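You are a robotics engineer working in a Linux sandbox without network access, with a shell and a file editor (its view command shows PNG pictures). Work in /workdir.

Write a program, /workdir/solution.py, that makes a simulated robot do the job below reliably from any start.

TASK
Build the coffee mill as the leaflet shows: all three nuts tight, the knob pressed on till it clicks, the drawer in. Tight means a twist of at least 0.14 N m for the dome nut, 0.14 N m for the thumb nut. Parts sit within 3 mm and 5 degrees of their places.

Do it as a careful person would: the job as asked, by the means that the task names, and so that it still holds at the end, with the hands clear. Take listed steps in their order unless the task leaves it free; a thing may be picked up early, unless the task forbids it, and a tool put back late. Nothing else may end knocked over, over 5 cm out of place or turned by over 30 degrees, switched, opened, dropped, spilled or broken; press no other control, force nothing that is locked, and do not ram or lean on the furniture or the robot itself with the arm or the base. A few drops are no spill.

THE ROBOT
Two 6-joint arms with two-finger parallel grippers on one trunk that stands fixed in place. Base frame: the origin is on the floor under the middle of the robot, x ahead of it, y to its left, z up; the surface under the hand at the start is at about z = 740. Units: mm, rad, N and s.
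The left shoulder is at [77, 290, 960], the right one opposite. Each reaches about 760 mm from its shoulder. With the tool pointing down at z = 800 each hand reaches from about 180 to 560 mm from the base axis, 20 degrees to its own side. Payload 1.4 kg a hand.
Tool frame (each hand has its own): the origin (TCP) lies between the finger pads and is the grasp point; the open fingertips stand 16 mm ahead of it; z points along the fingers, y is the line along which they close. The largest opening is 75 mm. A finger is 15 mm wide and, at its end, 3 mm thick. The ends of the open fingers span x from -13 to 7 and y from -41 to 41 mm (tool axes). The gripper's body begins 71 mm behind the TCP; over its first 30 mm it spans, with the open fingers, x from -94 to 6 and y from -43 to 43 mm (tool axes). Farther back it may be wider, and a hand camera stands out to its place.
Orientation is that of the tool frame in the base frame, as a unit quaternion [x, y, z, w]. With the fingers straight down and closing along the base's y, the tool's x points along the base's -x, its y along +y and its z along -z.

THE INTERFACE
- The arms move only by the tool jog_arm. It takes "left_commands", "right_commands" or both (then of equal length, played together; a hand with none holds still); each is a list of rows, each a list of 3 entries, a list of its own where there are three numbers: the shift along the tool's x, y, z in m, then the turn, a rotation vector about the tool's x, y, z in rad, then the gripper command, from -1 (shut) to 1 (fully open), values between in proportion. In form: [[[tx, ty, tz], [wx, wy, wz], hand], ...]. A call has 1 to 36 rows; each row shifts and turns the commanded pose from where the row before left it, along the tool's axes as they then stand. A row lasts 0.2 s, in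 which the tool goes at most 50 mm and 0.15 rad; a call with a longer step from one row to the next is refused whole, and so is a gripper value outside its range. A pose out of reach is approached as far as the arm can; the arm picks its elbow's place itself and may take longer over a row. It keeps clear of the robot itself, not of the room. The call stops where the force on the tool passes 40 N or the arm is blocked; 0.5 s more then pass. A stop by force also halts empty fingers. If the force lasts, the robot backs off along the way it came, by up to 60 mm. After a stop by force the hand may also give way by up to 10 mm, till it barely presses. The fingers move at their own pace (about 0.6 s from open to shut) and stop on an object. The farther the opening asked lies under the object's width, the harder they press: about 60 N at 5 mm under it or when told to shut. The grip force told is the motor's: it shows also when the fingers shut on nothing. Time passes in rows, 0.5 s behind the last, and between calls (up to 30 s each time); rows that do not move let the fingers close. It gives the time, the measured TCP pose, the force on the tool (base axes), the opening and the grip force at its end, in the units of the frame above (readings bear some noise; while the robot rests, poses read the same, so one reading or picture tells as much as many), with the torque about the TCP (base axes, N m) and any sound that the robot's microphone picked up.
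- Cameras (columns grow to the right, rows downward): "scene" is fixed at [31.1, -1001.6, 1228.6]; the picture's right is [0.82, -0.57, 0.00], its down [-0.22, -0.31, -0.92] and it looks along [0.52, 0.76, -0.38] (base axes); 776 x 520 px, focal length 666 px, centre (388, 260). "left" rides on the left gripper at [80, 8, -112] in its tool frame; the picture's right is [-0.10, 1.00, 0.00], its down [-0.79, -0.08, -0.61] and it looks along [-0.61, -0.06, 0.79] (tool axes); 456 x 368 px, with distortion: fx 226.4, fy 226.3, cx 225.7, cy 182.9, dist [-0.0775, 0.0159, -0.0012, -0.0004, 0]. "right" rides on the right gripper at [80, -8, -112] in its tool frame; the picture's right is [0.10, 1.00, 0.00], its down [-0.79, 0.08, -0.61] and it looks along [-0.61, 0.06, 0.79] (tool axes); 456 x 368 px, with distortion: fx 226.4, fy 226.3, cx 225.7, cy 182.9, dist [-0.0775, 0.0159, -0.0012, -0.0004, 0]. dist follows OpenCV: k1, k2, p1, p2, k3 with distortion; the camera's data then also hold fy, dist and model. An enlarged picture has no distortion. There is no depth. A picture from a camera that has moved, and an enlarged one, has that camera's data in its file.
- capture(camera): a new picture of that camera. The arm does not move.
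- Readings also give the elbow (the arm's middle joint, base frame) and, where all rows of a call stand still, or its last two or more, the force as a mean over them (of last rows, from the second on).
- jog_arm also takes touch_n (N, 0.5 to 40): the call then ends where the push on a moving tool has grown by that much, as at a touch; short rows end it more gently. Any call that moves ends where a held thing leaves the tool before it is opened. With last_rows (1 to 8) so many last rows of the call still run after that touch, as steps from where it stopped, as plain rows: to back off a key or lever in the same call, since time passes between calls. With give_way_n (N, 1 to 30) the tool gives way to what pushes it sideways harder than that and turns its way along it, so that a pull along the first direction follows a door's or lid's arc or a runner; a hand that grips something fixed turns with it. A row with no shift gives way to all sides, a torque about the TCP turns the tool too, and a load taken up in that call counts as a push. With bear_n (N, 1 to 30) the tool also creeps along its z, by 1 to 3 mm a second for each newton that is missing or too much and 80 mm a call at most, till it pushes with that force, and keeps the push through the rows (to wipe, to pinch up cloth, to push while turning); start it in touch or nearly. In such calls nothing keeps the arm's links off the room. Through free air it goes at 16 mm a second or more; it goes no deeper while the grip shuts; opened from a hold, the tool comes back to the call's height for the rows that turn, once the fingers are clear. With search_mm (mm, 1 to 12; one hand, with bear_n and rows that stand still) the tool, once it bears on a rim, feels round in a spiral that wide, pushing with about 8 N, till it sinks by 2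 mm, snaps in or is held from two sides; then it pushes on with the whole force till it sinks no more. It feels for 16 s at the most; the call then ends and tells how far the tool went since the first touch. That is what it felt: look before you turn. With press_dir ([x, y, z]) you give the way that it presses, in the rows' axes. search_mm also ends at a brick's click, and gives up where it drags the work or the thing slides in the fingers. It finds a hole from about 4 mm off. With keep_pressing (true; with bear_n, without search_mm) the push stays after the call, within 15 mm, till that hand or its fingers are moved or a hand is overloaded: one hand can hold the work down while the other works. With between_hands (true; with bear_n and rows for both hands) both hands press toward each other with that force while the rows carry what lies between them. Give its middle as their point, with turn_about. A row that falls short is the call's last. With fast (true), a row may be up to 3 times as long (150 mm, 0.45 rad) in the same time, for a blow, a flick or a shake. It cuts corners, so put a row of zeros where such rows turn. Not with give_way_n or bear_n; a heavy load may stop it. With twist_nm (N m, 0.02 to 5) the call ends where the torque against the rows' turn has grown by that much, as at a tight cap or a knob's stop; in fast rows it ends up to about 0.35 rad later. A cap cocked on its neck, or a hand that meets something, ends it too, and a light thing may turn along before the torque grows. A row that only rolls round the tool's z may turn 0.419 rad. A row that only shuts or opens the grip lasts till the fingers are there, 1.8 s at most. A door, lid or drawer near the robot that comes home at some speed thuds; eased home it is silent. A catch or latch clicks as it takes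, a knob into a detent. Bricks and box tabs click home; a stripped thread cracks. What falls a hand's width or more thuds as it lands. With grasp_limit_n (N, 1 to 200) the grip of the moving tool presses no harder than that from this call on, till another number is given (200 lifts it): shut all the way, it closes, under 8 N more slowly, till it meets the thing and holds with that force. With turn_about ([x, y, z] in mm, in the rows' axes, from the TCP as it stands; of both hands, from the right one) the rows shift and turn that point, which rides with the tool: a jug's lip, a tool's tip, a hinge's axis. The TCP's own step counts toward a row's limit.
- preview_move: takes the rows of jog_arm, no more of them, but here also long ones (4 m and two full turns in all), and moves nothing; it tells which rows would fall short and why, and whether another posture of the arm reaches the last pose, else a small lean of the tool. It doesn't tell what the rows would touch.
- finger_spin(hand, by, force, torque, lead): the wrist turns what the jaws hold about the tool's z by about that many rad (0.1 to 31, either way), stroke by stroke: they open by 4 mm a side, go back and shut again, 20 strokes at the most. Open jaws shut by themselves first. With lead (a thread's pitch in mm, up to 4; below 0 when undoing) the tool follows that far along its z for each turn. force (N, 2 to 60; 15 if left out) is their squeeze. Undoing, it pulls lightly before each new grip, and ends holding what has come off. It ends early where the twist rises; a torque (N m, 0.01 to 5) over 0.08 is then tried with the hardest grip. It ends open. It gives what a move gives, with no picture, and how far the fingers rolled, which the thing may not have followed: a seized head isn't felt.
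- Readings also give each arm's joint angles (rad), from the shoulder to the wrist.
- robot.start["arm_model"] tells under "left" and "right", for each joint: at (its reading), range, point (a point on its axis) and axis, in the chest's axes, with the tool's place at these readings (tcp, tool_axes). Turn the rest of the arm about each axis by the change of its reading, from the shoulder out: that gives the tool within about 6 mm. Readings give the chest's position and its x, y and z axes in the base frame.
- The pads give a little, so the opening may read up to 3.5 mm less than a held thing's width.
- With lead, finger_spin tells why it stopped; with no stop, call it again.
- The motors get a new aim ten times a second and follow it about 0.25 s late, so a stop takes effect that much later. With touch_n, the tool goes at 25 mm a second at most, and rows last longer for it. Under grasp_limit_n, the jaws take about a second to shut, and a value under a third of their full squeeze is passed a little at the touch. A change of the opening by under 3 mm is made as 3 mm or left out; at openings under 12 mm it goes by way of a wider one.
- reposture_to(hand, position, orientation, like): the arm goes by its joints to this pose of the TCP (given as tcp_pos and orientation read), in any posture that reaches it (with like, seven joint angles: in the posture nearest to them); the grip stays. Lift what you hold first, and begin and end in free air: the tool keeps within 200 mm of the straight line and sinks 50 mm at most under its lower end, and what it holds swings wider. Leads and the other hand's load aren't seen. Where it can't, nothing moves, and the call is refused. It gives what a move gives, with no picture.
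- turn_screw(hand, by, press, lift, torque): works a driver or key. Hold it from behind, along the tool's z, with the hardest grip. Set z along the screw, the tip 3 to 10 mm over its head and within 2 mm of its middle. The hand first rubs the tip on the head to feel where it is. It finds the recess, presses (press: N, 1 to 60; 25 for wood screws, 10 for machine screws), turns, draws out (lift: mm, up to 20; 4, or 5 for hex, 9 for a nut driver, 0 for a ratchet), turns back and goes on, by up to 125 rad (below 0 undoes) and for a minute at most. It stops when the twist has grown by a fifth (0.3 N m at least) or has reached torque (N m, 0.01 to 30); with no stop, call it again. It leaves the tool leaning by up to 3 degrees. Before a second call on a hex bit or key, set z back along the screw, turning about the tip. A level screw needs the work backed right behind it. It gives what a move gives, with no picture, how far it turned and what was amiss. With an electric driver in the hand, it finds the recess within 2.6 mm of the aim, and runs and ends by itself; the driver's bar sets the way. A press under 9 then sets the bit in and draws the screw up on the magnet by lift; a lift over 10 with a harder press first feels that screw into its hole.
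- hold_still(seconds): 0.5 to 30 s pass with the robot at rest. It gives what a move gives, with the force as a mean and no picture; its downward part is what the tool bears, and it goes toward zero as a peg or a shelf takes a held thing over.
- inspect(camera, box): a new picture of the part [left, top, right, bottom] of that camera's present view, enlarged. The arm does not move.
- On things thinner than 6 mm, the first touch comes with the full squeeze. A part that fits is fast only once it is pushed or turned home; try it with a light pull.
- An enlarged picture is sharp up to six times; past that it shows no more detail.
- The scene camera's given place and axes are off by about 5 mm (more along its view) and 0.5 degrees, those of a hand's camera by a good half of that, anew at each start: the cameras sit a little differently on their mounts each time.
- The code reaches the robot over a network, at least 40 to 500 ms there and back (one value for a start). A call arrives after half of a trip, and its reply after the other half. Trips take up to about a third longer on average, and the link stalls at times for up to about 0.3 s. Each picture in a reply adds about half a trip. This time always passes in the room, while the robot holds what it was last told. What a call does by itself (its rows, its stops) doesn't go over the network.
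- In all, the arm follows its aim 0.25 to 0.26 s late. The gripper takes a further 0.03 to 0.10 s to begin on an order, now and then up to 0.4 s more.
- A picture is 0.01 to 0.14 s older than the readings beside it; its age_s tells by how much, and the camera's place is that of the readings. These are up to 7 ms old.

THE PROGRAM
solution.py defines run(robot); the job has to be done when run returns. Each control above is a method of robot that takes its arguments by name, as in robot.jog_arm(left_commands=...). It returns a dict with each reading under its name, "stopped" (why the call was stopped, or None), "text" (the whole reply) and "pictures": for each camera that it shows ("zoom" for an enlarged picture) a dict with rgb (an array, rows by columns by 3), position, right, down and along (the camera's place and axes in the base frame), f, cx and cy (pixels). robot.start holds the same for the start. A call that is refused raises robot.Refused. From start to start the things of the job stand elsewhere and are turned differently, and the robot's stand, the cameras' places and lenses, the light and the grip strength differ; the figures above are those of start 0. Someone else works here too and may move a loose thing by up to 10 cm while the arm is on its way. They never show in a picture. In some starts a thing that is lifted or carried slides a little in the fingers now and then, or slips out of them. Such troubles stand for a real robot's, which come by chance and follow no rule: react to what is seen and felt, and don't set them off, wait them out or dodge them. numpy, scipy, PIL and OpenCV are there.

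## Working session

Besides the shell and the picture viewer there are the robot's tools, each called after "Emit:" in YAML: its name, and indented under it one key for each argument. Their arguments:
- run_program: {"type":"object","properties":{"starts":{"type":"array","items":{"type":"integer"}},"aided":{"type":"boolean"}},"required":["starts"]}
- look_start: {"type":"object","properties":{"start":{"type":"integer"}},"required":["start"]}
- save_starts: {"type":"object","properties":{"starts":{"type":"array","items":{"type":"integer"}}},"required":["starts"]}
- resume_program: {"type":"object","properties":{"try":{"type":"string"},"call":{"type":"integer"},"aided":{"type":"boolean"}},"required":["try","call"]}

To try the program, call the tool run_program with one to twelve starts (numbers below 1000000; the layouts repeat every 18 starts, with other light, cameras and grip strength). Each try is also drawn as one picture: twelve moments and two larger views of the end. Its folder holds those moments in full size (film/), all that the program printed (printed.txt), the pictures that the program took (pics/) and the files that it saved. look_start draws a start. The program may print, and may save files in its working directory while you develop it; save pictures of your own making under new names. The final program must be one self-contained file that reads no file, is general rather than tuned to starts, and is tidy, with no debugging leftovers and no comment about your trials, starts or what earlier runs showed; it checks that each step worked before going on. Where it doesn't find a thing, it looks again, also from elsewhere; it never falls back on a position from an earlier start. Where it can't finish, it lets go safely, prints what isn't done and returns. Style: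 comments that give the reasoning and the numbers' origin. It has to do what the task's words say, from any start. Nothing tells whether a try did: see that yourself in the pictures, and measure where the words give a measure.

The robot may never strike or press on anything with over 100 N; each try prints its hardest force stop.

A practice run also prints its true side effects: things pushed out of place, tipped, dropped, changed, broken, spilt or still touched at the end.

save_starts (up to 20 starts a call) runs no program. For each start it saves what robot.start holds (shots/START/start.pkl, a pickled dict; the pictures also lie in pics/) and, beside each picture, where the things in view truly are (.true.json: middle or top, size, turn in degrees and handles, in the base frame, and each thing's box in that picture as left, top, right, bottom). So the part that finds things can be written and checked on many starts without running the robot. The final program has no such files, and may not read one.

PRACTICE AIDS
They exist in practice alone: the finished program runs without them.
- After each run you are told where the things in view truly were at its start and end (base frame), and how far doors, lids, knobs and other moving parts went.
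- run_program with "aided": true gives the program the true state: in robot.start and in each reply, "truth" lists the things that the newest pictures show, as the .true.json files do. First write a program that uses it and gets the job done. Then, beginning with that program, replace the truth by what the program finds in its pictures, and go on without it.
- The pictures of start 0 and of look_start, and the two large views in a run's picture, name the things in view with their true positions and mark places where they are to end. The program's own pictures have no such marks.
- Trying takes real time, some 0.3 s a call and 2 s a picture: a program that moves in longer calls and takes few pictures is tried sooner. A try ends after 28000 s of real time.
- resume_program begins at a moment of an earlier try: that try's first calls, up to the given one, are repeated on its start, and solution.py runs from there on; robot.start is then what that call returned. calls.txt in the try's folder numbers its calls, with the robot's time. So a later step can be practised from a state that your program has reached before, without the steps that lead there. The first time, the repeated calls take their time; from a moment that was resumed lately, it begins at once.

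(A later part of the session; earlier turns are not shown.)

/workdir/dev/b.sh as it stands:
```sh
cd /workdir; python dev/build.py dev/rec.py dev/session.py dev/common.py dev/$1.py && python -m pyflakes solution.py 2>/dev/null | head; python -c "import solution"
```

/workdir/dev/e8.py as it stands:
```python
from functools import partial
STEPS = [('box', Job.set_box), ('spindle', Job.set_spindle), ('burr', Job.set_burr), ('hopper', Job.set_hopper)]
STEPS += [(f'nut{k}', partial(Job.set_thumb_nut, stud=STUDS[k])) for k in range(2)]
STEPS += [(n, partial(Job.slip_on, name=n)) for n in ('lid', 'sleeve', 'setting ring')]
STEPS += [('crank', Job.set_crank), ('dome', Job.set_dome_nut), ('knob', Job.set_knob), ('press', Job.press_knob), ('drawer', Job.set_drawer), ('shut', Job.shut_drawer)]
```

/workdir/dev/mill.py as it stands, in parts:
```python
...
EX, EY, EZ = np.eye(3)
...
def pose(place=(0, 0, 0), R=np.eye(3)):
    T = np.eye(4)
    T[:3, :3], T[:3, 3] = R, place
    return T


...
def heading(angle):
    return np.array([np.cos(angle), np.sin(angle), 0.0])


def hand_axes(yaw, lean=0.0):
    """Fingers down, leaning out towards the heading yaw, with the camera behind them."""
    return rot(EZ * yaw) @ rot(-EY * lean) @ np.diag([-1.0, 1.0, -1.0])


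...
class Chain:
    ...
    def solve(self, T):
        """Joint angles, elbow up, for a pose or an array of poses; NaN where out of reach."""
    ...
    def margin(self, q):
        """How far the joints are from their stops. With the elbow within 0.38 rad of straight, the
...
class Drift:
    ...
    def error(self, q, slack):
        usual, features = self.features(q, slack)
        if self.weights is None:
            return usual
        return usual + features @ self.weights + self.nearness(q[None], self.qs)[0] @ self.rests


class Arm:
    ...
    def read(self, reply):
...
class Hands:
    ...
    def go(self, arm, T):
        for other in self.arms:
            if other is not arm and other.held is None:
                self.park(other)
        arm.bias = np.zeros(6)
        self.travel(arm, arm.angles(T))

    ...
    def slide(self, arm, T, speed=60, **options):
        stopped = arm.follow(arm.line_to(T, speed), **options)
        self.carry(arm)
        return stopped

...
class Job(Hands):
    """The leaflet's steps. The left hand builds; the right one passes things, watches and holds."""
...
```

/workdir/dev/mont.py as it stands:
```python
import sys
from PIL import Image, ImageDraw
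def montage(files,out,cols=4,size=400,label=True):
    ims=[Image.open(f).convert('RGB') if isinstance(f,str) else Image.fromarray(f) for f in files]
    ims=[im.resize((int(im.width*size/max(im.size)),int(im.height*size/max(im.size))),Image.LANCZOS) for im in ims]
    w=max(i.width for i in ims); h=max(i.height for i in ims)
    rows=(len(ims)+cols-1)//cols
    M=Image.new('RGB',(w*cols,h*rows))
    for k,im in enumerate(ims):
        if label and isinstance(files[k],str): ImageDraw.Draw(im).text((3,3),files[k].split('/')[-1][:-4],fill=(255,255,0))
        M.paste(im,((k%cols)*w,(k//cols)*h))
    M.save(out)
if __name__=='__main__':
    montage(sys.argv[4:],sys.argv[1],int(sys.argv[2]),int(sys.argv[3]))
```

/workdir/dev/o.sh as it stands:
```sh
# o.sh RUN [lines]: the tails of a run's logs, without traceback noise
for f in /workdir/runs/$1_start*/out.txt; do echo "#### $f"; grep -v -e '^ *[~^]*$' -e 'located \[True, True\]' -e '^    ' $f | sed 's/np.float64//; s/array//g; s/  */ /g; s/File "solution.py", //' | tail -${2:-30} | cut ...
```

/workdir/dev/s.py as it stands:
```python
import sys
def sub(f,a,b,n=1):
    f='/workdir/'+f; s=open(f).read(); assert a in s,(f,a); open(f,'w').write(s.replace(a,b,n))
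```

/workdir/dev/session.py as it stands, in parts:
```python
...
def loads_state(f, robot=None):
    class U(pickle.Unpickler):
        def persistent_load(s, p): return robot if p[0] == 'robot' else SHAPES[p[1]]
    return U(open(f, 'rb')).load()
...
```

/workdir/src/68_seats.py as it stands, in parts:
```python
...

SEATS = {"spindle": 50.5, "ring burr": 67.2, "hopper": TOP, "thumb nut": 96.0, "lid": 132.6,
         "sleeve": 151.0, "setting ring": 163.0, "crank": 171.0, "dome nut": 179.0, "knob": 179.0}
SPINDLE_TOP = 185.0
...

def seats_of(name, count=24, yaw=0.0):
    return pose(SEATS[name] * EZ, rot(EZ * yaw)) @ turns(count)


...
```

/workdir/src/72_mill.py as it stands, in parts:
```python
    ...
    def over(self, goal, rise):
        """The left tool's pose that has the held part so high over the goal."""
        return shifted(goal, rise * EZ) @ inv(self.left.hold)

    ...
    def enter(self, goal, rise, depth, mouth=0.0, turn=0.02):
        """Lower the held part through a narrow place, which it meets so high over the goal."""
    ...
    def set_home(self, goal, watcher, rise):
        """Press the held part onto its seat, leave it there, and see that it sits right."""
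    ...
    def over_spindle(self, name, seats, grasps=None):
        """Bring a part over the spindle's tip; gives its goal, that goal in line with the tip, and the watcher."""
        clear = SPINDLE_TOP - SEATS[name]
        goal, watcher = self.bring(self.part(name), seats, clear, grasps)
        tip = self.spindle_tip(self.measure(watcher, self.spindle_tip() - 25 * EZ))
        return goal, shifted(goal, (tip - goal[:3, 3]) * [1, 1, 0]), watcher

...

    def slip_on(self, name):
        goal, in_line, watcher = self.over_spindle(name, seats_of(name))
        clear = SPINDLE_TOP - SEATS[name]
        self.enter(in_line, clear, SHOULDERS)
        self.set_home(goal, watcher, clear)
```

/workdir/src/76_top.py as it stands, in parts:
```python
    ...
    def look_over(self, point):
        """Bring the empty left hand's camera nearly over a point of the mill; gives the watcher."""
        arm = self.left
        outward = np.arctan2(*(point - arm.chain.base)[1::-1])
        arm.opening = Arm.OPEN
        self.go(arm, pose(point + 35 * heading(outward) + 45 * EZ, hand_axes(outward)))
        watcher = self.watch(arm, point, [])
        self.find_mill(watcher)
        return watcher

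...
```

```bash
cd /workdir; sh dev/o.sh 028 110 200
```

```text
#### /workdir/runs/028_start7/out.txt
[395 599s] refit thumb nut 0.73 [-0.05 0.2 0.1 0. 0. 0. ] at [302.95 32.08 837.75 -17.57 0. ] snap 14
[395 599s] nut [-3.74 -0.54 1.75 17.01 0. ]
[397 606s] stroke left [ 0.31 -0.46 1.61 -0.46 -0.09 0. ] F [ 1.8 -1.5 0.8] w 18.4 [-0.03 0.01 0.06] 144.22841927593484
[399 610s] back left [ 0.05 -0.12 -0.59 -0.07 -0.08 -0.28] F [ 0.1 0.1 -0.5] w 36.5 
[401 616s] stroke left [ 0.17 -0.48 -0.19 -0.17 0.24 0. ] F [ 0.3 -0.5 0.5] w 19.2 [-0.24 -0.14 0.06] 143.3082556513127
[403 621s] back left [ 0.55 -0.21 0.77 0.14 -0.05 0.11] F [-0.4 -0.1 -0.9] w 36.2 
[405 627s] stroke left [ 0.19 -0.49 1.11 -0.7 0.03 0. ] F [ 1.5 -0.8 -0.8] w 19.4 [-0.25 -0.09 0.08] 143.99195363907853
[407 632s] back left [ 0.86 -0.04 -0.92 0.16 0.21 -0.19] F [ 1.8 -2. 0. ] w 36.5 
[409 635s] stroke left [ 0.12 -0.67 -0.69 -0.25 -0.35 0. ] F [0.4 0.8 0.1] w 19.2 stopped in row 5 (left hand): the torque grew by the amount asked; the commanded pose is now the measured one [-0.01 0
[410 636s] twist left [-1.75 -1.35 -0.52 -0.07 -0.3 5.81] F [-1.7 2.5 0.4] w 18.9 [-0.05 0.11 0.13]
[411 637s] twist left [-1.57 -1.29 -0.51 -0.14 -0.3 8.3 ] F [-0.7 -1.2 -0.1] w 18.9 [ 0.12 -0.17 0.38]
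[417 640s] refit thumb nut 0.82 [-0.16 0.01 0.03 0. 0. 0. ] at [302.79 32.08 836.5 -53. 0. ] snap 16
[417 640s] nut [ -3.87 -0.62 0.5 -18.41 0. ]
== checkpoint nut0: call 418 t=642.6 cpu=7
[418 643s] plan thumb nut 5 1 direct ((1.45), 'left', 0, ([420.73, 389.09, 740. , 14.94, 0. ]), '->', ([394.86, 155.66, 836. , 79.52, 0. ])) cpu 8
[422 653s] refit thumb nut 0.85 [0.05 0.14 0. 0. 0. 1.17] at [420.78 389.23 740. 16.11 0. ] snap 18
[428 662s] shut left [-0.1 0.04 -0.57 -0.29 -0.11 0.16] F [-0.6 -0.3 -0.7] w 18.4 
[429 662s] borne left [ -0.05 -0.21 -39.94 -0.03 0.01 -0.04] F [-0.1 0.1 0.4] w 18.4 
[430 664s] lifted left [ 1.12 0.55 -1.8 -0.01 0.01 0.02] F [-0.3 0.5 -1.3] w 18.4 
[436 674s] refit box 0.72 [-2.46 0.36 0. 0. 0. -1.66] at [ 348.34 93.3 740. -171.75 0. ] snap 19
[440 674s] refit thumb nut 0.81 [ 0.28 0.67 -0.2 1.63 -0.82 0.09] at [397.23 157.08 874.8 79.76 1.65] snap 21
[440 674s] refit stud 0.67 [-0.29 0.26 0.15 0. 0. 0. ] at [ 393.92 154.98 740.15 -171.75 0. ] snap 23
[447 684s] before left [-0.49 -0.18 2.8 0.44 0.05 -0.09] F [-0.4 0. 0. ] w 18.4 
[448 685s] inside left [ 0.4 0.79 -0.92 0.91 0.17 -0.09] F [-0.2 -0.9 -0.5] w 18.4 
[451 694s] stroke left [-0.42 0.35 -1.16 0.23 0.07 -0. ] F [ 1.1 -1.3 3.2] w 18.4 [-0.02 -0.3 0.05] 130.62510463442584
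[454 698s] pull left [-1.04 0.53 0.49 0.14 0.28 0.07] F [-0.6 -0.6 -7.7] w 18.4 
[456 705s] back left [ 1.57 1.05 0.33 0.32 -0.36 0.01] F [ 1. 0.1 -0.3] w 36.2 
[460 705s] refit thumb nut 0.84 [0.09 0.98 0.15 0. 0. 0. ] at [394.01 155.96 842.08 96.55 0. ] snap 25
[460 705s] nut [ 0.98 0.12 6.08 18.69 0. ]
[462 711s] stroke left [ 0.71 -1.7 0.17 -0.1 -0.23 0. ] F [ 1.7 -2.6 0.8] w 19.2 [-0.04 -0.14 0.06] 149.26369692934375
[464 716s] back left [ 0.33 1.2 -0.45 0.02 -0.34 -0.14] F [ 0.5 -0.2 -0.1] w 36.2 
[466 724s] stroke left [ 0.89 -2.04 -0.72 0.08 -0.14 0. ] F [ 2. -1.3 0.3] w 19.4 [ 0.02 -0.12 0.06] 149.4866396990383
[468 728s] back left [-0.96 -0.48 -0.74 0.14 0.16 0.05] F [ 0.4 -0.9 -0.1] w 36.5 
[470 736s] stroke left [-0.69 -0.37 -1.01 0.17 0.15 0. ] F [ 2.4 -2.3 -0.9] w 18.4 [ 0.05 -0.25 0.05] 149.5452814195224
[472 740s] back left [0.73 1.31 0.17 0.06 0.13 0.23] F [ 1. -0.2 -0.9] w 36.2 
[474 747s] stroke left [ 0.92 -2.15 -0.43 -0.12 -0.2 0. ] F [ 2.2 -2. 0.5] w 19.2 [ 0.16 -0.06 0.04] 149.9340197347415
[476 752s] back left [-0.09 1.02 0.85 0.01 0.15 -0.03] F [0.8 0.1 0.3] w 36.2 
[480 752s] refit thumb nut 0.85 [ 0.82 -0.01 -0.1 0. 0. 0. ] at [394.83 155.95 840.31 96.55 0. ] snap 27
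[480 752s] nut [ 1.14 -0.68 4.31 18.69 0. ]
[482 759s] stroke left [ 0.4 -2.61 0.53 -0.06 -0.25 0. ] F [ 0.9 -3. 0.5] w 19.4 [-0.01 -0.24 0.08] 149.2032971595172
[484 763s] back left [ 0.35 -0.69 -0.03 -0.03 -0.05 -0.11] F [ 0.9 1.4 -0.8] w 36.5 
[486 770s] stroke left [ 0.02 -1.37 -0.27 -0.13 -0.17 0. ] F [ 1.5 -0.7 -0.5] w 18.4 [-0.01 -0.22 0.04] 149.33434158607875
[488 775s] back left [ 0.16 1.08 0.99 -0.02 -0.05 0.14] F [-0.3 0.3 0.6] w 36.5 
[490 780s] stroke left [ 1.12 -2.64 0.55 -0.25 -0.42 0. ] F [ 2.1 -1.9 1.4] w 19.2 [ 0.06 -0.09 0.06] 149.47238411013535
[492 785s] back left [ 0.18 -1.23 0.15 0.09 -0.04 -0.12] F [ 0.7 -0.5 -0.5] w 36.2 
[494 792s] stroke left [-0.34 -0.98 -0.14 -0.21 -0.15 -0. ] F [ 3. -1.6 1.1] w 19.4 [-0.05 -0.08 0.01] 149.45154747293384
[496 796s] back left [ 0.45 2.15 -0.4 0.07 0.06 0.24] F [ 2. -0.3 0.4] w 36.5 
[500 796s] refit thumb nut 0.82 [ 0.62 -0.26 0.02 0. 0. 0. ] at [395.45 155.69 838.67 96.55 0. ] snap 29
[500 796s] nut [ 1.02 -1.35 2.67 18.69 0. ]
[503 804s] stroke left [-1.11 -0.39 0.27 0.14 -0.19 0. ] F [ 3.3 -1.7 0.8] w 18.4 [-0.05 0.15 0.03] 149.97745681109726
[505 809s] back left [-0.46 1. 0.68 0.05 0.02 -0.1 ] F [ 1.3 0.5 -0.4] w 36.5 
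[507 815s] stroke left [ 0.17 -1.98 0.49 -0.24 -0.25 0. ] F [ 2.3 -3.1 0.8] w 19.2 [ 0.1 -0.18 0.06] 149.54416238101243
[509 820s] back left [ 0.16 0.65 -0.4 0.03 -0.01 0.09] F [ 0.5 0.4 -0.4] w 36.2 
[511 827s] stroke left [ 0.08 -2.04 -0.66 -0.09 -0.27 0. ] F [ 3.3 -2.6 -0.8] w 19.4 [ 0.07 -0.03 0.06] 149.92032119733545
[513 832s] back left [ 0.11 -1.13 1.3 -0.06 -0.01 0.02] F [ 1. -0.3 0.2] w 36.5 
[515 837s] stroke left [-1. -0.45 0.73 0.08 -0.06 -0. ] F [ 2. -0.9 0.4] w 18.4 [ 0.03 -0.24 0.06] 149.16785684537504
[517 842s] back left [-0.37 1.71 -0.29 0.03 -0.07 -0.1 ] F [ 0.6 -0.6 -0.3] w 36.5 
[521 842s] refit thumb nut 0.79 [ 0.04 -0.72 0.34 0. 0. 0. ] at [395.49 154.97 837.34 96.55 0. ] snap 31
[521 842s] nut [ 0.32 -1.54 1.34 18.69 0. ]
[523 850s] stroke left [ 0.13 -2.23 -1.17 -0.01 -0.2 0. ] F [ 1.7 -1.8 0.2] w 19.2 [ 0.09 -0.11 0.07] 149.05081907877383
[525 855s] back left [-0.91 -0.12 0.55 0.15 0.04 -0.07] F [ 0.5 0.7 -0.4] w 36.2 
[527 858s] stroke left [0.52 0.59 0.05 0.52 0.89 0. ] F [-1.1 0.2 3. ] w 19.4 stopped in row 4 (left hand): the torque grew by the amount asked; the commanded pose is now the measured one [-0.04 -0.54
[528 859s] twist left [0.82 0.8 0.07 0.5 0.94 4.94] F [0.5 0.1 2.9] w 19.4 [0.13 0.09 0.08]
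[529 860s] twist left [0.63 0.66 0.06 0.32 0.59 5.29] F [0.9 0.2 0.6] w 19.4 [0.12 0.18 0.08]
[530 861s] twist left [0.37 0.55 0.11 0.25 0.19 5.63] F [ 0.6 0.1 -0.1] w 19.4 [0.01 0.25 0.1 ]
[531 862s] twist left [ 0.16 0.47 0.14 0.14 -0.18 5.79] F [0.6 0.1 0.3] w 19.4 [0.15 0.37 0.08]
[532 863s] twist left [-0.15 0.3 0.17 0.15 -0.19 5.67] F [-1.4 0.5 -0.2] w 19.4 [0.03 0.2 0.11]
[533 864s] twist left [-0.2 0.27 0.17 0.19 0. 5.05] F [-3.7 0.1 0.6] w 19.4 [ 0.03 -0.15 0.1 ]
[534 865s] twist left [-0.23 0.32 0.16 0.16 -0.08 5.39] F [-2. 0. 0.1] w 19.4 [0.17 0.25 0.08]
[535 866s] twist left [-0.22 -0.49 0.06 0.11 -0.09 5.34] F [-2.2 0. 1.4] w 19.4 [0.23 0.15 0.14]
[536 867s] twist left [-0.33 -0.6 -0.05 -0.01 -0.13 5.77] F [-2.6 -0.7 0.5] w 19.4 [0.26 0.23 0.1 ]
[537 868s] twist left [-0.25 -0.4 -0.06 -0.09 -0.06 5.65] F [-1.9 -0.9 0.3] w 19.4 [0.28 0.19 0.18]
[538 869s] twist left [-0.26 -0.53 -0.06 -0.17 0.01 5.72] F [-1. -0.2 0.6] w 19.4 [0.24 0.21 0.13]
[539 870s] twist left [-0.26 -0.61 -0.13 -0.28 0.13 5.73] F [-3.8 -0.3 0.7] w 19.4 [ 0.12 -0.07 0.15]
[540 871s] twist left [-0.47 -0.51 -0.05 -0.31 0.3 5.5 ] F [-3.6 0. 0.2] w 19.4 [ 0.04 -0.11 0.18]
[541 872s] twist left [-0.55 -0.53 -0.05 -0.36 0.12 6.44] F [-1.1 0.2 0.5] w 19.4 [0.16 0.35 0.22]
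[542 873s] twist left [-0.51 -0.55 -0.01 -0.41 0.12 6.01] F [-3.6 0.1 0.3] w 19.4 [0.11 0.03 0.17]
[544 876s] back left [-0.39 0.75 -1.15 -0.31 -0.21 3.09] F [0.7 0.2 0. ] w 35.4 
[549 882s] stroke left [ 0.67 1.24 0.08 -0.1 0.4 -0. ] F [ 1.7 -0.3 2.6] w 19.2 stopped in row 3 (left hand): the torque grew by the amount asked; the commanded pose is now the measured one [ 0.04 -0.
[550 883s] twist left [ 0.83 1.22 0.03 -0.04 0.54 4.22] F [-1.9 1. 1.4] w 19.2 [-0.06 -0.32 0.06]
[551 884s] twist left [ 0.5 1.13 0.1 -0.08 0.33 5.32] F [-1.5 1. -0.7] w 19.2 [0.02 0.25 0.19]
[552 885s] twist left [ 0.36 0.64 0.24 -0.07 0.24 4.88] F [-3.4 1.2 0.4] w 19.2 [-0.03 -0.11 0.24]
[553 886s] twist left [ 0.33 0.75 0.21 -0.11 0.22 5.07] F [-1.3 1.6 1.5] w 19.2 [0.11 0.17 0.22]
[554 887s] twist left [ 0.21 0.9 0.15 -0.09 0.23 5.34] F [-2. -0.5 0.5] w 19.2 [0.1 0.14 0.25]
[555 888s] twist left [-0.04 0.55 0.01 -0.09 0.27 5.27] F [-2.5 0.5 0.6] w 19.2 [0.01 0.04 0.26]
[556 889s] twist left [ 0.03 0.47 0.06 -0.07 0.19 5.38] F [-2.5 0.6 0.3] w 19.2 [0.05 0.21 0.25]
[557 890s] twist left [ 0.1 0.26 0.3 -0.1 0.15 5.41] F [-2.1 0.5 0.6] w 19.2 [0.09 0.09 0.28]
[558 891s] twist left [ 0.09 0.22 0.31 -0.09 0.17 5.56] F [-2.7 0.7 1.1] w 19.2 [ 0.11 -0.03 0.26]
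[559 892s] twist left [-0.17 0.21 0.18 -0.1 0.25 5.2 ] F [-3.4 -0.2 -0.3] w 19.2 [ 0.05 -0.1 0.31]
[565 896s] refit thumb nut 0.77 [ 0.31 0.43 -0.55 0. 0. 0. ] at [395.8 155.4 836.32 61.78 0. ] snap 33
[565 896s] nut [ 0.81 -1.75 0.32 -16.08 0. ]
== checkpoint nut1: call 566 t=897.6 cpu=14
[566 898s] plan lid 5 5 direct ((1.42), 'left', 0, ([364.43, 530.15, 740. , 30.95, 0. ]), '->', ([348.34, 93.3 , 872.6 , -96.75, 0. ])) cpu 15
[570 909s] refit lid 0.83 [-0.12 0.24 0. 0. 0. -0.04] at [364.31 530.4 740. 30.9 0. ] snap 35
[575 916s] shut left [-0.84 -0.42 1.68 -0.14 0.34 0.12] F [-1.4 -1.4 0. ] w 29.4 
[576 917s] borne left [ -0.05 -0.14 -40. -0.02 0.01 -0.03] F [-1. 0.5 0.5] w 29.4 
[577 919s] lifted left [-0.25 0.1 -2.76 -0.16 0.17 0.03] F [0. 0.1 0. ] w 29.4 
[583 930s] refit box 0.61 [ 0.44 0.98 0. 0. 0. -0.39] at [ 348.78 94.29 740. -172.14 0. ] snap 36
[587 930s] refit lid 0.8 [ 0.22 0.14 0.45 -0.21 0.39 -0.1 ] at [345.79 90.05 937.33 -96.67 0.85] snap 38
[587 930s] refit spindle 0.66 [ 0. 0. 0. -0.43 0.74 0. ] at [350.09 95.04 791.62 127.71 0.27] snap 40
[590 935s] before left [ 0.57 -0.02 2.86 0.3 0.02 -0.13] F [-0.7 0.1 -1.7] w 29.4 
[603 948s] inside left [ 0.22 -0.42 -0.32 0.58 1.04 0.01] F [ 0.1 -0.7 -0.8] w 29.4 
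[606 952s] pressed left [-0.07 2.32 15.26 0.4 -0.52 -0.11] F [ 0.9 -1.7 14.8] w 29.4 
[610 952s] refit lid 0.81 [ 0.02 -0.31 -0.31 -1.23 -0.38 0.08] at [349.2 97.22 888.5 -97.16 1.43] snap 42
[610 952s] seat [-2.97 0.04 15.9 -0.01 1.43]
Traceback (most recent call last):
millmod.Trouble: the lid does not reach its seat
```

```bash
cd /workdir; python dev/mont.py v/a.png 2 760 runs/028_start7/snaps/035* runs/028_start7/snaps/038* runs/028_start7/snaps/042* runs/028_start7/snaps/043*
```

```text
(no output)
```

View /workdir/v/a.png

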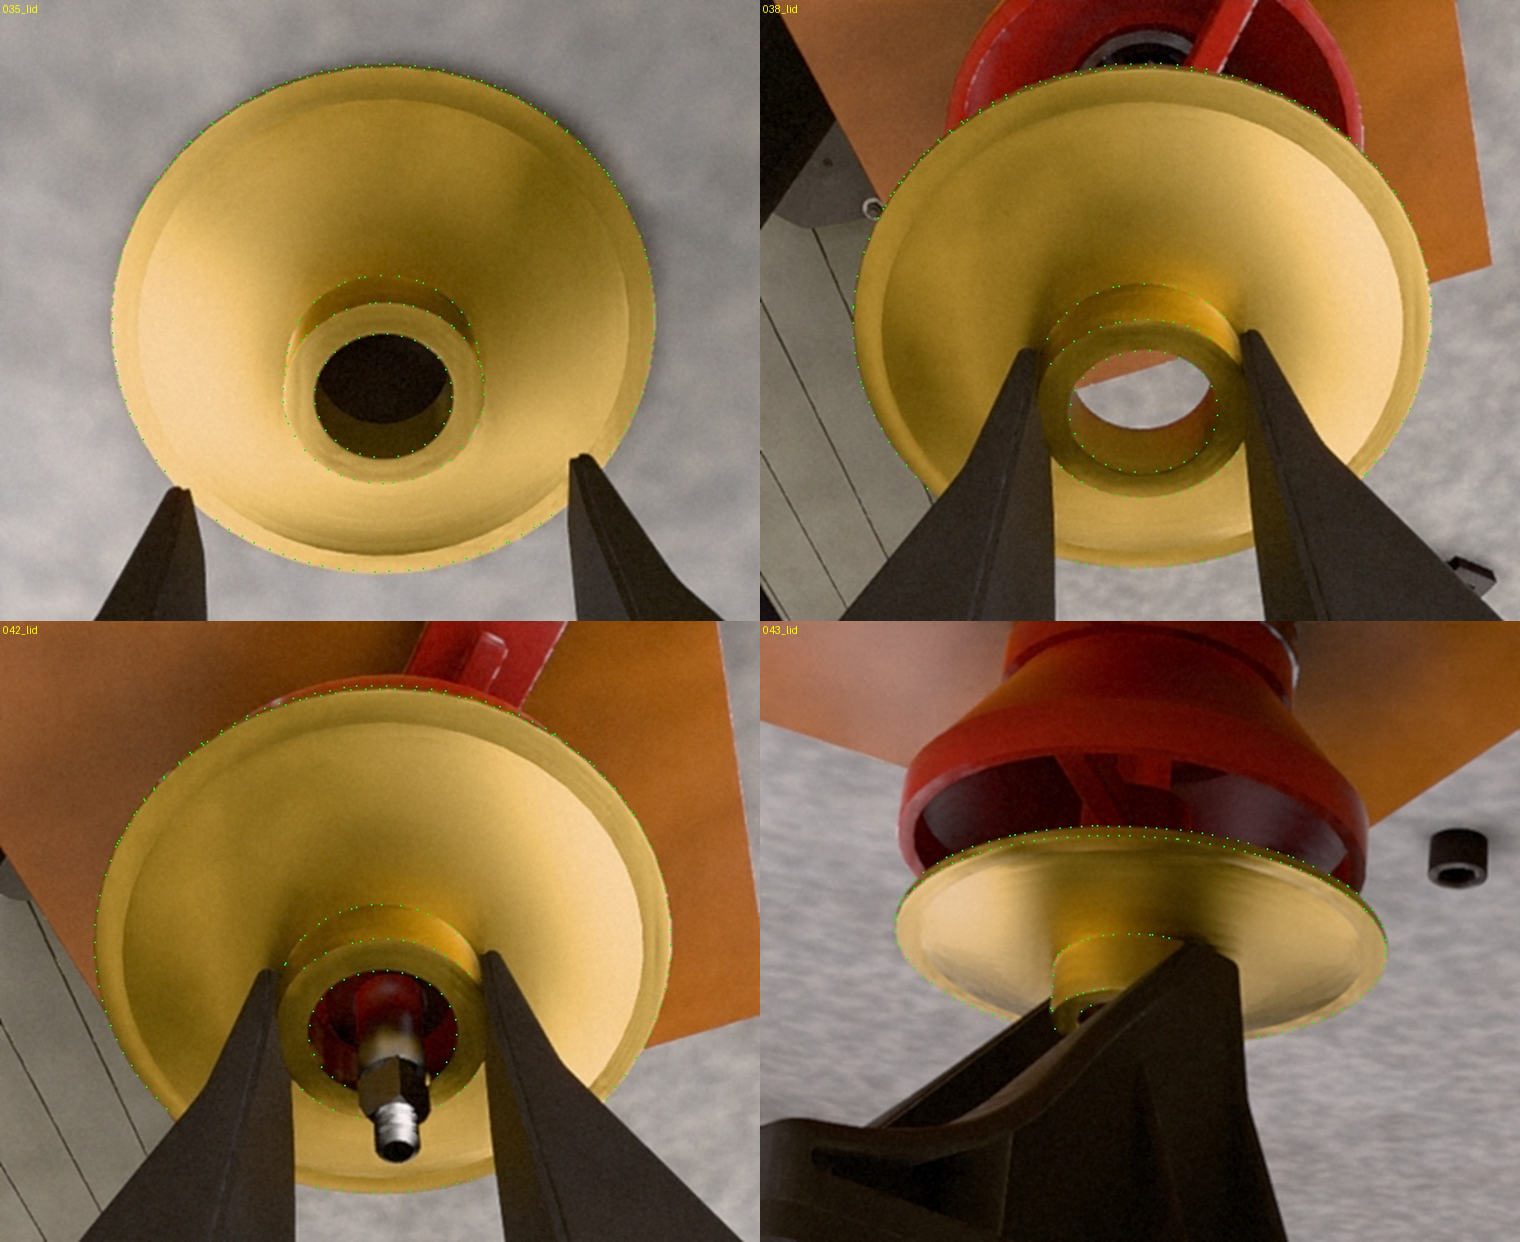

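```bash
cd /workdir; python - <<'E'
import sys; sys.path.insert(0,'dev')
from s import sub
sub('src/72_mill.py','''    def slip_on(self, name):
''','''    def set_lid(self):
        _, in_line, watcher = self.over_spindle("lid", seats_of("lid"))
        clear = SPINDLE_TOP - SEATS["lid"]
        self.slide(self.left, self.over(in_line, clear + 5))
        # Its bore is wide for the spindle, but narrow for the hopper's boss, on which the sleeve sits.
        self.enter(in_line, SEATS["sleeve"] - SEATS["lid"] - LID_BORE, 6, LID_BORE)
        self.set_home(in_line, watcher, clear)

    def slip_on(self, name):
''')
sub('src/68_seats.py','''

def seats_of''','''LID_BORE = 2.5                      # and the lid's


def seats_of''')
sub('dev/e8.py',"""STEPS += [(n, partial(Job.slip_on, name=n)) for n in ('lid', 'sleeve', 'setting ring')]""","""STEPS += [('lid', Job.set_lid)] + [(n, partial(Job.slip_on, name=n)) for n in ('sleeve', 'setting ring')]""")
E
sh dev/b.sh e8; cat runs/028_start7/calls.txt | tail -5; grep -n checkpoint runs/028_start7/out.txt
```

```text
606 952.4 s jog_arm
607 952.5 s capture
608 952.8 s capture
609 953.0 s inspect
610 953.2 s inspect
65:== checkpoint nut0: call 418 t=642.6 cpu=7
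150:== checkpoint nut1: call 566 t=897.6 cpu=14
169:    f(job); checkpoint(job, n)
```

Emit:
resume_program:
  try: "028_start7"
  call: 566
  aided: true

```text
start 7: the program ran to its end; ended at 1088 s after 163 calls; force stops 0; side effects: none; picture: runs/029_start7/film.png
truly, at the start (base frame, mm): mill box middle [542.0, 114.0, 792.0], turned -156.0 degrees; burr spindle middle [321.0, 416.0, 749.0], turned 124.0 degrees; ring burr middle [317.0, 269.0, 756.0], turned 11.0 degrees; mill hopper middle [566.0, 450.0, 771.0], turned 81.0 degrees; hopper lid middle [363.0, 526.0, 748.0], turned 166.0 degrees; spacer sleeve middle [488.0, 302.0, 746.0], turned 36.0 degrees; grind setting ring middle [374.0, -39.0, 744.0], turned 65.0 degrees; mill crank middle [412.0, -155.0, 752.0], turned 141.0 degrees; grounds drawer middle [569.0, -87.0, 760.0], turned -93.0 degrees; thumb nut middle [382.0, 119.0, 746.0], turned 59.0 degrees; thumb nut middle [337.0, 132.0, 746.0], turned 69.0 degrees; dome nut middle [302.0, -209.0, 749.0], turned 65.0 degrees; crank knob middle [389.0, -268.0, 753.0], turned 171.0 degrees
truly, at the end (base frame, mm): mill box middle [349.0, 92.0, 792.0], turned -172.0 degrees; burr spindle middle [349.0, 92.0, 858.0], turned 117.0 degrees; ring burr middle [349.0, 92.0, 824.0], turned -128.0 degrees; mill hopper middle [350.0, 92.0, 860.0], turned 53.0 degrees; hopper lid middle [349.0, 92.0, 881.0], turned 38.0 degrees; spacer sleeve middle [350.0, 93.0, 897.0], turned -7.0 degrees; grind setting ring middle [350.0, 93.0, 907.0], turned 22.0 degrees; mill crank middle [412.0, -155.0, 752.0], turned 141.0 degrees; grounds drawer middle [569.0, -87.0, 760.0], turned -93.0 degrees; thumb nut middle [303.0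, 31.0, 842.0], turned -14.0 degrees; thumb nut middle [395.0, 153.0, 842.0], turned -167.0 degrees; dome nut middle [302.0, -209.0, 749.0], turned 65.0 degrees; crank knob middle [389.0, -268.0, 753.0], turned 171.0 degrees
```

```bash
cd /workdir; sh dev/o.sh 029 110 330
```

```text
#### /workdir/runs/029_start7/out.txt
resumed from /workdir/runs/028_start7/ck_0566_nut1.pkl
[566 898s] plan lid 5 5 direct ((1.42), 'left', 0, ([364.43, 530.15, 740. , 30.95, 0. ]), '->', ([348.34, 93.3 , 872.6 , -96.75, 0. ])) cpu 2
[570 909s] refit lid 0.84 [-0.18 0.27 0. 0. 0. 0.4 ] at [364.25 530.43 740. 31.35 0. ] snap 1
[577 919s] shut left [-0.71 -0.51 1.79 -0.16 0.35 -0.04] F [-0.7 -0.8 2.3] w 29.4 
[578 919s] borne left [ -0.1 -0.07 -39.92 -0.01 0.01 0. ] F [ 0.1 -0.5 1. ] w 29.4 
[579 921s] lifted left [-1.5 -0.69 -2.58 -0.22 0.26 -0.01] F [-0.6 -0.9 -1.1] w 29.4 
[585 933s] refit box 0.57 [ 0.72 1.18 0. 0. 0. -0.41] at [ 349.07 94.48 740. -172.16 0. ] snap 2
[589 933s] refit lid 0.82 [ 0.17 -0.04 -0.04 -0.24 0.14 -0. ] at [345.26 90.14 933.58 -96.72 0.72] snap 4
[589 933s] refit spindle 0.71 [ 0. 0. 0. -0.41 0.56 0. ] at [350.38 95.24 791.62 127.69 0.38] snap 6
[594 940s] before left [ 0.18 -0.2 2.21 -0.08 0.31 -0.03] F [ 1.2 -0.5 -0.5] w 29.4 
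[600 947s] inside left [ 0.47 -0.46 0.24 0.33 0.99 0.02] F [ 1.1 -0.3 -0.2] w 29.4 
[603 950s] pressed left [ 0.3 0.14 0.65 -0.22 -0.03 0.16] F [ 1.3 -1.7 3.9] w 29.4 
[607 950s] refit lid 0.82 [-0.01 -0.05 -0.12 0.2 -0.3 0.08] at [349.99 94.79 873.43 -96.97 0.27] snap 8
[607 950s] seat [-0.25 0.19 0.83 0.2 0.27]
[615 956s] refit lid 0.83 [-0.6 -0.35 0.13 -0.02 0.14 0.04] at [349.48 94.52 873.65 -96.99 0.19] snap 10
[615 956s] left [ 0.09 -0.28 1.05 0.17 0.19] [ -0.41 0.02 133.65 75.17 0.19]
== checkpoint lid: call 616 t=958.3 cpu=5
[616 958s] plan sleeve 5 5 direct ((1.79), 'left', 0, ([488.76, 304.37, 740. , 5.93, 0. ]), '->', ([349.07, 94.48, 891. , -37.16, 0. ])) cpu 6
[620 970s] refit sleeve 0.9 [-0.02 0.21 0. 0. 0. -0.35] at [488.74 304.58 740. 5.58 0. ] snap 12
[628 980s] shut left [-0.31 0.39 -1.09 0.12 0.04 -0.08] F [-0.6 0. -0.1] w 16.2 
[629 981s] borne left [ -0.01 -0.03 -39.92 -0. -0. 0. ] F [-0.6 -0.9 -0.3] w 16.2 
[630 983s] lifted left [-1.05 0.09 -3.51 0.01 0.42 0.01] F [-0.5 -0.2 -1.1] w 16.2 
[636 992s] refit box 0.61 [ 0. -0.46 0. 0. 0. -0.11] at [ 349.07 94.02 740. -172.28 0. ] snap 13
[640 992s] refit sleeve 0.77 [ 0.45 -0.31 -0.59 -0.88 -0.89 0.05] at [347.63 93.62 934.34 -37.01 0.42] snap 15
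[640 992s] refit spindle 0.54 [ 0. 0. 0. -0.02 -0.12 -0. ] at [350.38 94.77 791.62 127.58 0.46] snap 17
[646 1000s] before left [-0.45 0.11 2.34 0.04 0.3 -0.44] F [ 1. -0.1 0.5] w 16.2 
[657 1011s] inside left [ 0.71 -0.99 -0.43 -0.18 -0.04 -0.04] F [ 1.2 -0.9 0.5] w 16.2 
[660 1014s] pressed left [ 0.83 -0.19 0.02 -0.37 -0.29 -0. ] F [ 0.5 -0.5 4. ] w 16.2 
[664 1014s] refit sleeve 0.73 [-0.38 0.15 0.4 0.14 0.72 -0. ] at [349.31 95.14 891.6 -37.04 0.55] snap 19
[664 1014s] seat [-0.48 1.04 0.6 0.24 0.55]
[672 1020s] refit sleeve 0.86 [ 0.46 -0.35 -0.42 -0.02 -0.63 -0. ] at [349.48 94.93 891.42 -37.04 0.18] snap 21
[672 1020s] left [-0.23 0.97 0.42 0.24 0.18] [ -0.53 -0.85 151.42 135.24 0.18]
== checkpoint sleeve: call 673 t=1022.5 cpu=9
[673 1022s] plan setting ring 10 5 direct ((0.88), 'left', 0, ([373.67, -36.91, 740. , 5.61, 0. ]), '->', ([349.07, 94.02, 903. , -37.28, 0. ])) cpu 10
[677 1032s] refit setting ring 0.68 [-0.42 -0.07 0. 0. 0. 0.13] at [373.25 -36.98 740. 5.74 0. ] snap 23
[682 1040s] shut left [-0.04 0.1 0.31 -0.23 0.09 0.12] F [ 0.9 -0.3 0. ] w 31.9 
[683 1041s] borne left [ -0.08 0.01 -40.04 -0.01 -0. -0.03] F [ 1.5 -0.8 -0.6] w 31.9 
[684 1043s] lifted left [-1.18 1.05 -3.86 0.32 0.33 -0.05] F [-2.5 2.1 -1.6] w 31.9 
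[690 1052s] refit box 0.61 [ 0.21 0.21 0. 0. 0. -0.02] at [ 349.28 94.23 740. -172.29 0. ] snap 24
[694 1052s] refit setting ring 0.84 [-0.59 0.49 0.88 -0.22 -0.74 0.01] at [347.41 94.81 936.5 -36.64 0.27] snap 26
[694 1052s] refit spindle 0.67 [ 0. 0. 0. -0.36 0.2 0. ] at [350.59 94.98 791.62 127.56 0.2 ] snap 28
[703 1062s] before left [ 0.02 0.25 2.75 0.16 0.06 -0.62] F [ 2. -0.4 0. ] w 31.9 
[712 1072s] inside left [-0.02 -0.08 -0.05 0.33 0.5 -0.21] F [ 1.1 -1.2 -0.7] w 31.9 
[715 1075s] pressed left [ 0.52 0.45 0.42 -0.02 -0.01 -0.11] F [ 1.6 -1.2 4.2] w 31.9 
[719 1075s] refit setting ring 0.79 [ 0.01 -0.11 -0.05 -0.23 -0.04 0.03] at [349.73 95.09 903.8 -37.23 0.22] snap 30
[719 1075s] seat [-0.16 0.96 0.8 0.06 0.22]
[727 1081s] refit setting ring 0.71 [ 0.37 -0.08 -0.3 -0.29 -1.11 0.63] at [349.79 94.87 903.78 -36.67 1.13] snap 32
[727 1081s] left [0.03 0.82 0.78 0.62 1.13] [ -0.6 -0.56 163.78 135.62 1.13]
== checkpoint setting ring: call 728 t=1082.8 cpu=13
Traceback (most recent call last):
millmod.Trouble: a pose is out of the left arm's reach
```

```bash
cd /workdir; cat > dev/t10.py <<'E'
from off import *
job,n,t=loads_state('runs/029_start7/ck_0728_setting_ring.pkl')
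a=job.left
for z in (900,930,950,970,1000):
    print(z,[ (r,round(float(a.chain.margin(a.chain.solve(pose(a.chain.base*[1,1,0]+r*heading(-0.6)+z*EZ,hand_axes(-0.6))))),2)) for r in range(260,460,20)])
print(a.chain.solve(pose(a.chain.base*[1,1,0]+395*heading(-0.6)+970*EZ,hand_axes(-0.6))))
print(a.drift.error(a.q,a.slack))
E
cd dev; python t10.py 2>&1 | tail; cd ..; python - <<'E'
import sys; sys.path.insert(0,'dev')
exec(open('dev/t10.py').read())
E
```

```text
Traceback (most recent call last):
  File "/workdir/dev/t10.py", line 2, in <module>
    job,n,t=loads_state('runs/029_start7/ck_0728_setting_ring.pkl')
            ~~~~~~~~~~~^^^^^^^^^^^^^^^^^^^^^^^^^^^^^^^^^^^^^^^^^^^^
  File "/workdir/solution.py", line 2087, in loads_state
    return U(open(f, 'rb')).load()
             ~~~~^^^^^^^^^
FileNotFoundError: [Errno 2] No such file or directory: 'runs/029_start7/ck_0728_setting_ring.pkl'
900 [(260, 0.53), (280, 0.51), (300, 0.49), (320, 0.46), (340, 0.43), (360, 0.39), (380, 0.34), (400, 0.28), (420, 0.21), (440, 0.11)]
930 [(260, 0.41), (280, 0.39), (300, 0.37), (320, 0.35), (340, 0.32), (360, 0.28), (380, 0.23), (400, 0.16), (420, 0.08), (440, -0.06)]
950 [(260, 0.33), (280, 0.32), (300, 0.3), (320, 0.27), (340, 0.24), (360, 0.2), (380, 0.15), (400, 0.08), (420, -0.02), (440, -1.0)]
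970 [(260, 0.25), (280, 0.24), (300, 0.22), (320, 0.19), (340, 0.16), (360, 0.12), (380, 0.06), (400, -0.02), (420, -0.15), (440, -1.0)]
1000 [(260, 0.13), (280, 0.12), (300, 0.1), (320, 0.07), (340, 0.03), (360, -0.02), (380, -0.09), (400, -0.2), (420, -1.0), (440, -1.0)]
[ 0.6   0.71  0.9   1.53  1.57 -0.  ]
[ 0.63 -7.33 -0.62  0.01 -0.11 -0.04]
```

```bash
cd /workdir; python - <<'E'
import sys; sys.path.insert(0,'dev')
from s import sub
sub('src/76_top.py','''        self.go(arm, pose(point + 35 * heading(outward) + 45 * EZ, hand_axes(outward)))
''','''        tools = [pose(point + 35 * heading(outward) + 40 * EZ, hand_axes(outward, lean))
                 for lean in (0, 0.1, 0.2, 0.3, 0.45)]     # so high up, the wrist can't bend straight down
        self.go(arm, next(filter(arm.reaches, tools), tools[-1]))
''')
sub('src/68_seats.py','''"lid": 132.6,
         "sleeve": 151.0, "setting ring": 163.0, "crank": 171.0, "dome nut": 179.0, "knob": 179.0}''','''"lid": 133.2,
         "sleeve": 151.2, "setting ring": 163.3, "crank": 171.3, "dome nut": 179.3, "knob": 179.3}''')
E
sh dev/b.sh e8
```

```text
(no output)
```

Emit:
resume_program:
  try: "029_start7"
  call: 728
  aided: true

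```text
start 7: the program ran to its end; ended at 1261 s after 141 calls; force stops 0; side effects: cm acorn is still touched; picture: runs/030_start7/film.png
truly, at the start (base frame, mm): mill box middle [542.0, 114.0, 792.0], turned -156.0 degrees; burr spindle middle [321.0, 416.0, 749.0], turned 124.0 degrees; ring burr middle [317.0, 269.0, 756.0], turned 11.0 degrees; mill hopper middle [566.0, 450.0, 771.0], turned 81.0 degrees; hopper lid middle [363.0, 526.0, 748.0], turned 166.0 degrees; spacer sleeve middle [488.0, 302.0, 746.0], turned 36.0 degrees; grind setting ring middle [374.0, -39.0, 744.0], turned 65.0 degrees; mill crank middle [412.0, -155.0, 752.0], turned 141.0 degrees; grounds drawer middle [569.0, -87.0, 760.0], turned -93.0 degrees; thumb nut middle [382.0, 119.0, 746.0], turned 59.0 degrees; thumb nut middle [337.0, 132.0, 746.0], turned 69.0 degrees; dome nut middle [302.0, -209.0, 749.0], turned 65.0 degrees; crank knob middle [389.0, -268.0, 753.0], turned 171.0 degrees
truly, at the end (base frame, mm): mill box middle [349.0, 92.0, 792.0], turned -172.0 degrees; burr spindle middle [349.0, 92.0, 858.0], turned 102.0 degrees; ring burr middle [349.0, 92.0, 824.0], turned -128.0 degrees; mill hopper middle [350.0, 92.0, 860.0], turned 53.0 degrees; hopper lid middle [349.0, 92.0, 881.0], turned 38.0 degrees; spacer sleeve middle [350.0, 92.0, 897.0], turned -6.0 degrees; grind setting ring middle [349.0, 92.0, 909.0], turned 22.0 degrees; mill crank middle [307.0, 83.0, 914.0], turned -168.0 degrees; grounds drawer middle [569.0, -87.0, 760.0], turned -93.0 degrees; thumb nut middle [303.0, 31.0, 842.0], turned -14.0 degrees; thumb nut middle [395.0, 153.0, 842.0], turned -167.0 degrees; dome nut middle [349.0, 92.0, 934.0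], turned 137.0 degrees; crank knob middle [389.0, -268.0, 753.0], turned 171.0 degrees
```

```bash
cd /workdir; sh dev/o.sh 030 110 330
```

```text
#### /workdir/runs/030_start7/out.txt
resumed from /workdir/runs/029_start7/ck_0728_setting_ring.pkl
[735 1096s] refit box 0.58 [ 0. -0.1 0. 0. 0. -0.06] at [ 349.28 94.13 740. -172.36 0. ] snap 1
[739 1096s] refit spindle 0.54 [ 0. 0. 0. 0.18 -0.29 0. ] at [350.59 94.88 791.62 127.49 0.48] snap 3
[743 1096s] squares [((25.0), 0.47), (np.float64(34.1), 0.47), (np.float64(35.4), 0.46), (np.float64(41.6), 0.38), (np.float64(-33.9), 0.36), (np.float64(-25.7), 0.43), (np.float64(-21.1), 0.44), (np.float64(-16.3), 0.46), (np.float64(-13.0), 0.44), (np.float64(-7.5), 0.43), (np.float64(12.8), 0.51), (np.float64(13.2), 0.53), (n
[743 1096s] refit square 0.53 [0. 0. 0. 0. 0. 0.] at [ 350.78 94.8 791.42 -159.17 0.48] snap 5
[743 1096s] plan crank 6 4 direct ((1.42), 'left', 6, ([ 444.96, -181.09, 740. , 141.02, 0. ]), '->', ([ 349.28, 94.13, 911.3 , -159.17, 0. ])) cpu 3
[747 1108s] refit crank 0.77 [-0.6 0.47 0. 0. 0. 0.02] at [ 444.36 -180.63 740. 141.05 0. ] snap 7
[755 1119s] shut left [ 0.19 -0.16 0.46 0.05 -0.19 -0.02] F [-0.3 -0.6 -0.1] w 11.9 
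[756 1120s] borne left [ -0.01 -0.02 -39.84 -0.02 -0.01 0. ] F [ 1.7 -1.2 -0.3] w 11.9 
[757 1122s] lifted left [-2.4 2.73 -8.95 0.6 0.48 0.03] F [ 0.4 -0.3 -1.4] w 11.9 
[764 1134s] refit box 0.62 [-0.06 -0.02 0. 0. 0. 0.13] at [ 349.22 94.11 740. -172.23 0. ] snap 8
[768 1134s] refit crank 0.74 [ 0.56 0.17 0.41 0.31 -0.24 -0.26] at [ 345.06 91.79 935.82 -159.91 0.53] snap 10
[768 1134s] refit spindle 0.51 [ 0. 0. 0. 0.15 0.12 -0. ] at [350.53 94.87 791.62 127.62 0.43] snap 12
[778 1146s] before left [-0.72 0.13 1.55 -0. -0.08 -0.09] F [-0.3 -0.5 -1.8] w 11.9 
[782 1150s] inside left [ 0.91 0.54 0.36 0.01 -0.08 0.12] F [-0.1 -0.5 -0.6] w 11.9 
[784 1154s] swung left [0. 0. 0. 0. 0. 0.] F [-0.7 -1.4 -0.1] w 11.9 [-13.28 0.1 ]
[787 1157s] pressed left [ 0.48 0.94 0.06 -0.06 -0.07 0.06] F [ 0.9 -0.7 2.5] w 11.9 
[791 1157s] refit crank 0.7 [-0. -0.3 -0.01 -0.14 -0.07 -0.25] at [ 349.94 94.12 911.59 -172.41 0.4 ] snap 14
[791 1157s] seat [-0.21 0.23 0.29 -0.18 0.4 ]
[799 1163s] refit crank 0.25 [-0.88 -0.31 -0.84 -0.35 0.61 0.55] at [ 349.12 93.48 910.83 -171.83 1.02] snap 16
[799 1163s] left [-0.23 0.56 0.37 -0.14 0.53] [ -0.73 0.42 171.67 -0.14 0.53]
== checkpoint crank: call 800 t=1164.7 cpu=6
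[800 1165s] plan dome nut 8 1 relay ((3.01), 'right', 0, ([ 300.64, -205.71, 740. , 19.93, 0. ]), '->', ([300., -60., 740., 15., 0.])) cpu 6
[804 1174s] refit dome nut 0.79 [ 0.36 -2.03 0. 0. 0. 3.06] at [ 301. -207.74 740. 22.99 0. ] snap 18
[807 1179s] shut right [ 0.31 -0.33 -0.93 -0.19 0.28 -0. ] F [-0.4 0.8 0.1] w 19.4 
[808 1180s] borne right [ -0.09 -0.01 -40.01 -0. 0.01 0. ] F [1.3 0.5 0.5] w 19.4 
[809 1182s] lifted right [-1.72 -0.14 -3.68 -0.18 0.47 0.1 ] F [ 0.2 0.1 -0.8] w 19.4 
[813 1189s] down right [ 2.28 1.62 0.85 0.26 -0.18 -0.15] F [-0.3 0. 0.3] w 19.4 
[817 1193s] refit dome nut 0.52 [ 1.4 -0.82 0. 0. 0. -1.02] at [303.66 -59.03 740. 13.98 0. ] snap 19
[817 1193s] plan dome nut 8 1 direct ((2.4), 'left', 0, ([303.66, -59.03, 740. , -46.02, 0. ]), '->', ([349.22, 94.11, 919.3 , 33.33, 0. ])) cpu 8
[821 1205s] refit dome nut 0.56 [ 0.35 -0.34 0. 0. 0. 1. ] at [304.01 -59.38 740. -45.02 0. ] snap 20
[824 1210s] shut left [ 0.12 0.54 -0.65 0.07 0.02 0.25] F [-0.1 -0.2 0.5] w 19.2 
[825 1211s] borne left [ -0.04 0.03 -40.01 0.02 0.02 0. ] F [-0.8 -0.4 0.6] w 19.2 
[826 1213s] lifted left [-0.6 0.85 -4.6 0.32 0.38 0.09] F [-0.4 0.8 -1.4] w 19.2 
[832 1224s] refit box 0.66 [ 0.14 0.15 0. 0. 0. -0.07] at [ 349.36 94.27 740. -172.3 0. ] snap 21
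[836 1224s] refit dome nut 0.78 [-1.22 -0.94 0.83 -0.6 0.01 0.09] at [346.96 96.29 936.52 33.13 0.35] snap 23
[836 1224s] refit spindle 0.37 [ 0. 0. 0. -0.03 -0.61 0. ] at [350.67 95.02 791.62 127.55 0.99] snap 25
[840 1224s] refit crank 0.22 [-0.69 -1.2 -0.59 0.47 -1.52 0.01] at [ 349.44 92.74 911.08 -172.44 1.6 ] snap 27
[846 1233s] before left [ 0.05 -0.22 2.47 -0.42 0.48 0.47] F [ 0. 0.9 -1.5] w 18.9 
[853 1240s] stuck left [ 0.99 -0.71 1.41 -0.23 0.58 0.44] F [1.1 0.8 1.8] w 18.9 
[861 1250s] stuck left [ 0.67 -0.47 1.23 -0.46 0.17 0.19] F [-1.1 0.5 1.6] w 18.9 
[869 1261s] stuck left [ 1.03 -0.12 1.39 -0.62 -0.09 0.12] F [ 0.1 0.8 -0.4] w 18.9 
Traceback (most recent call last):
millmod.Trouble: the dome nut does not go in
```

```bash
cd /workdir; python dev/mont.py v/a.png 3 600 runs/030_start7/snaps/00[56]* runs/030_start7/snaps/01[4567]* runs/030_start7/snaps/02[678]*; grep squares runs/030_start7/out.txt | sed 's/np.float64//g'
```

```text
[743 1096s] squares [((25.0), 0.47), ((34.1), 0.47), ((35.4), 0.46), ((41.6), 0.38), ((-33.9), 0.36), ((-25.7), 0.43), ((-21.1), 0.44), ((-16.3), 0.46), ((-13.0), 0.44), ((-7.5), 0.43), ((12.8), 0.51), ((13.2), 0.53), ((13.9), 0.53), ((18.1), 0.52), ((18.3), 0.53)]
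```

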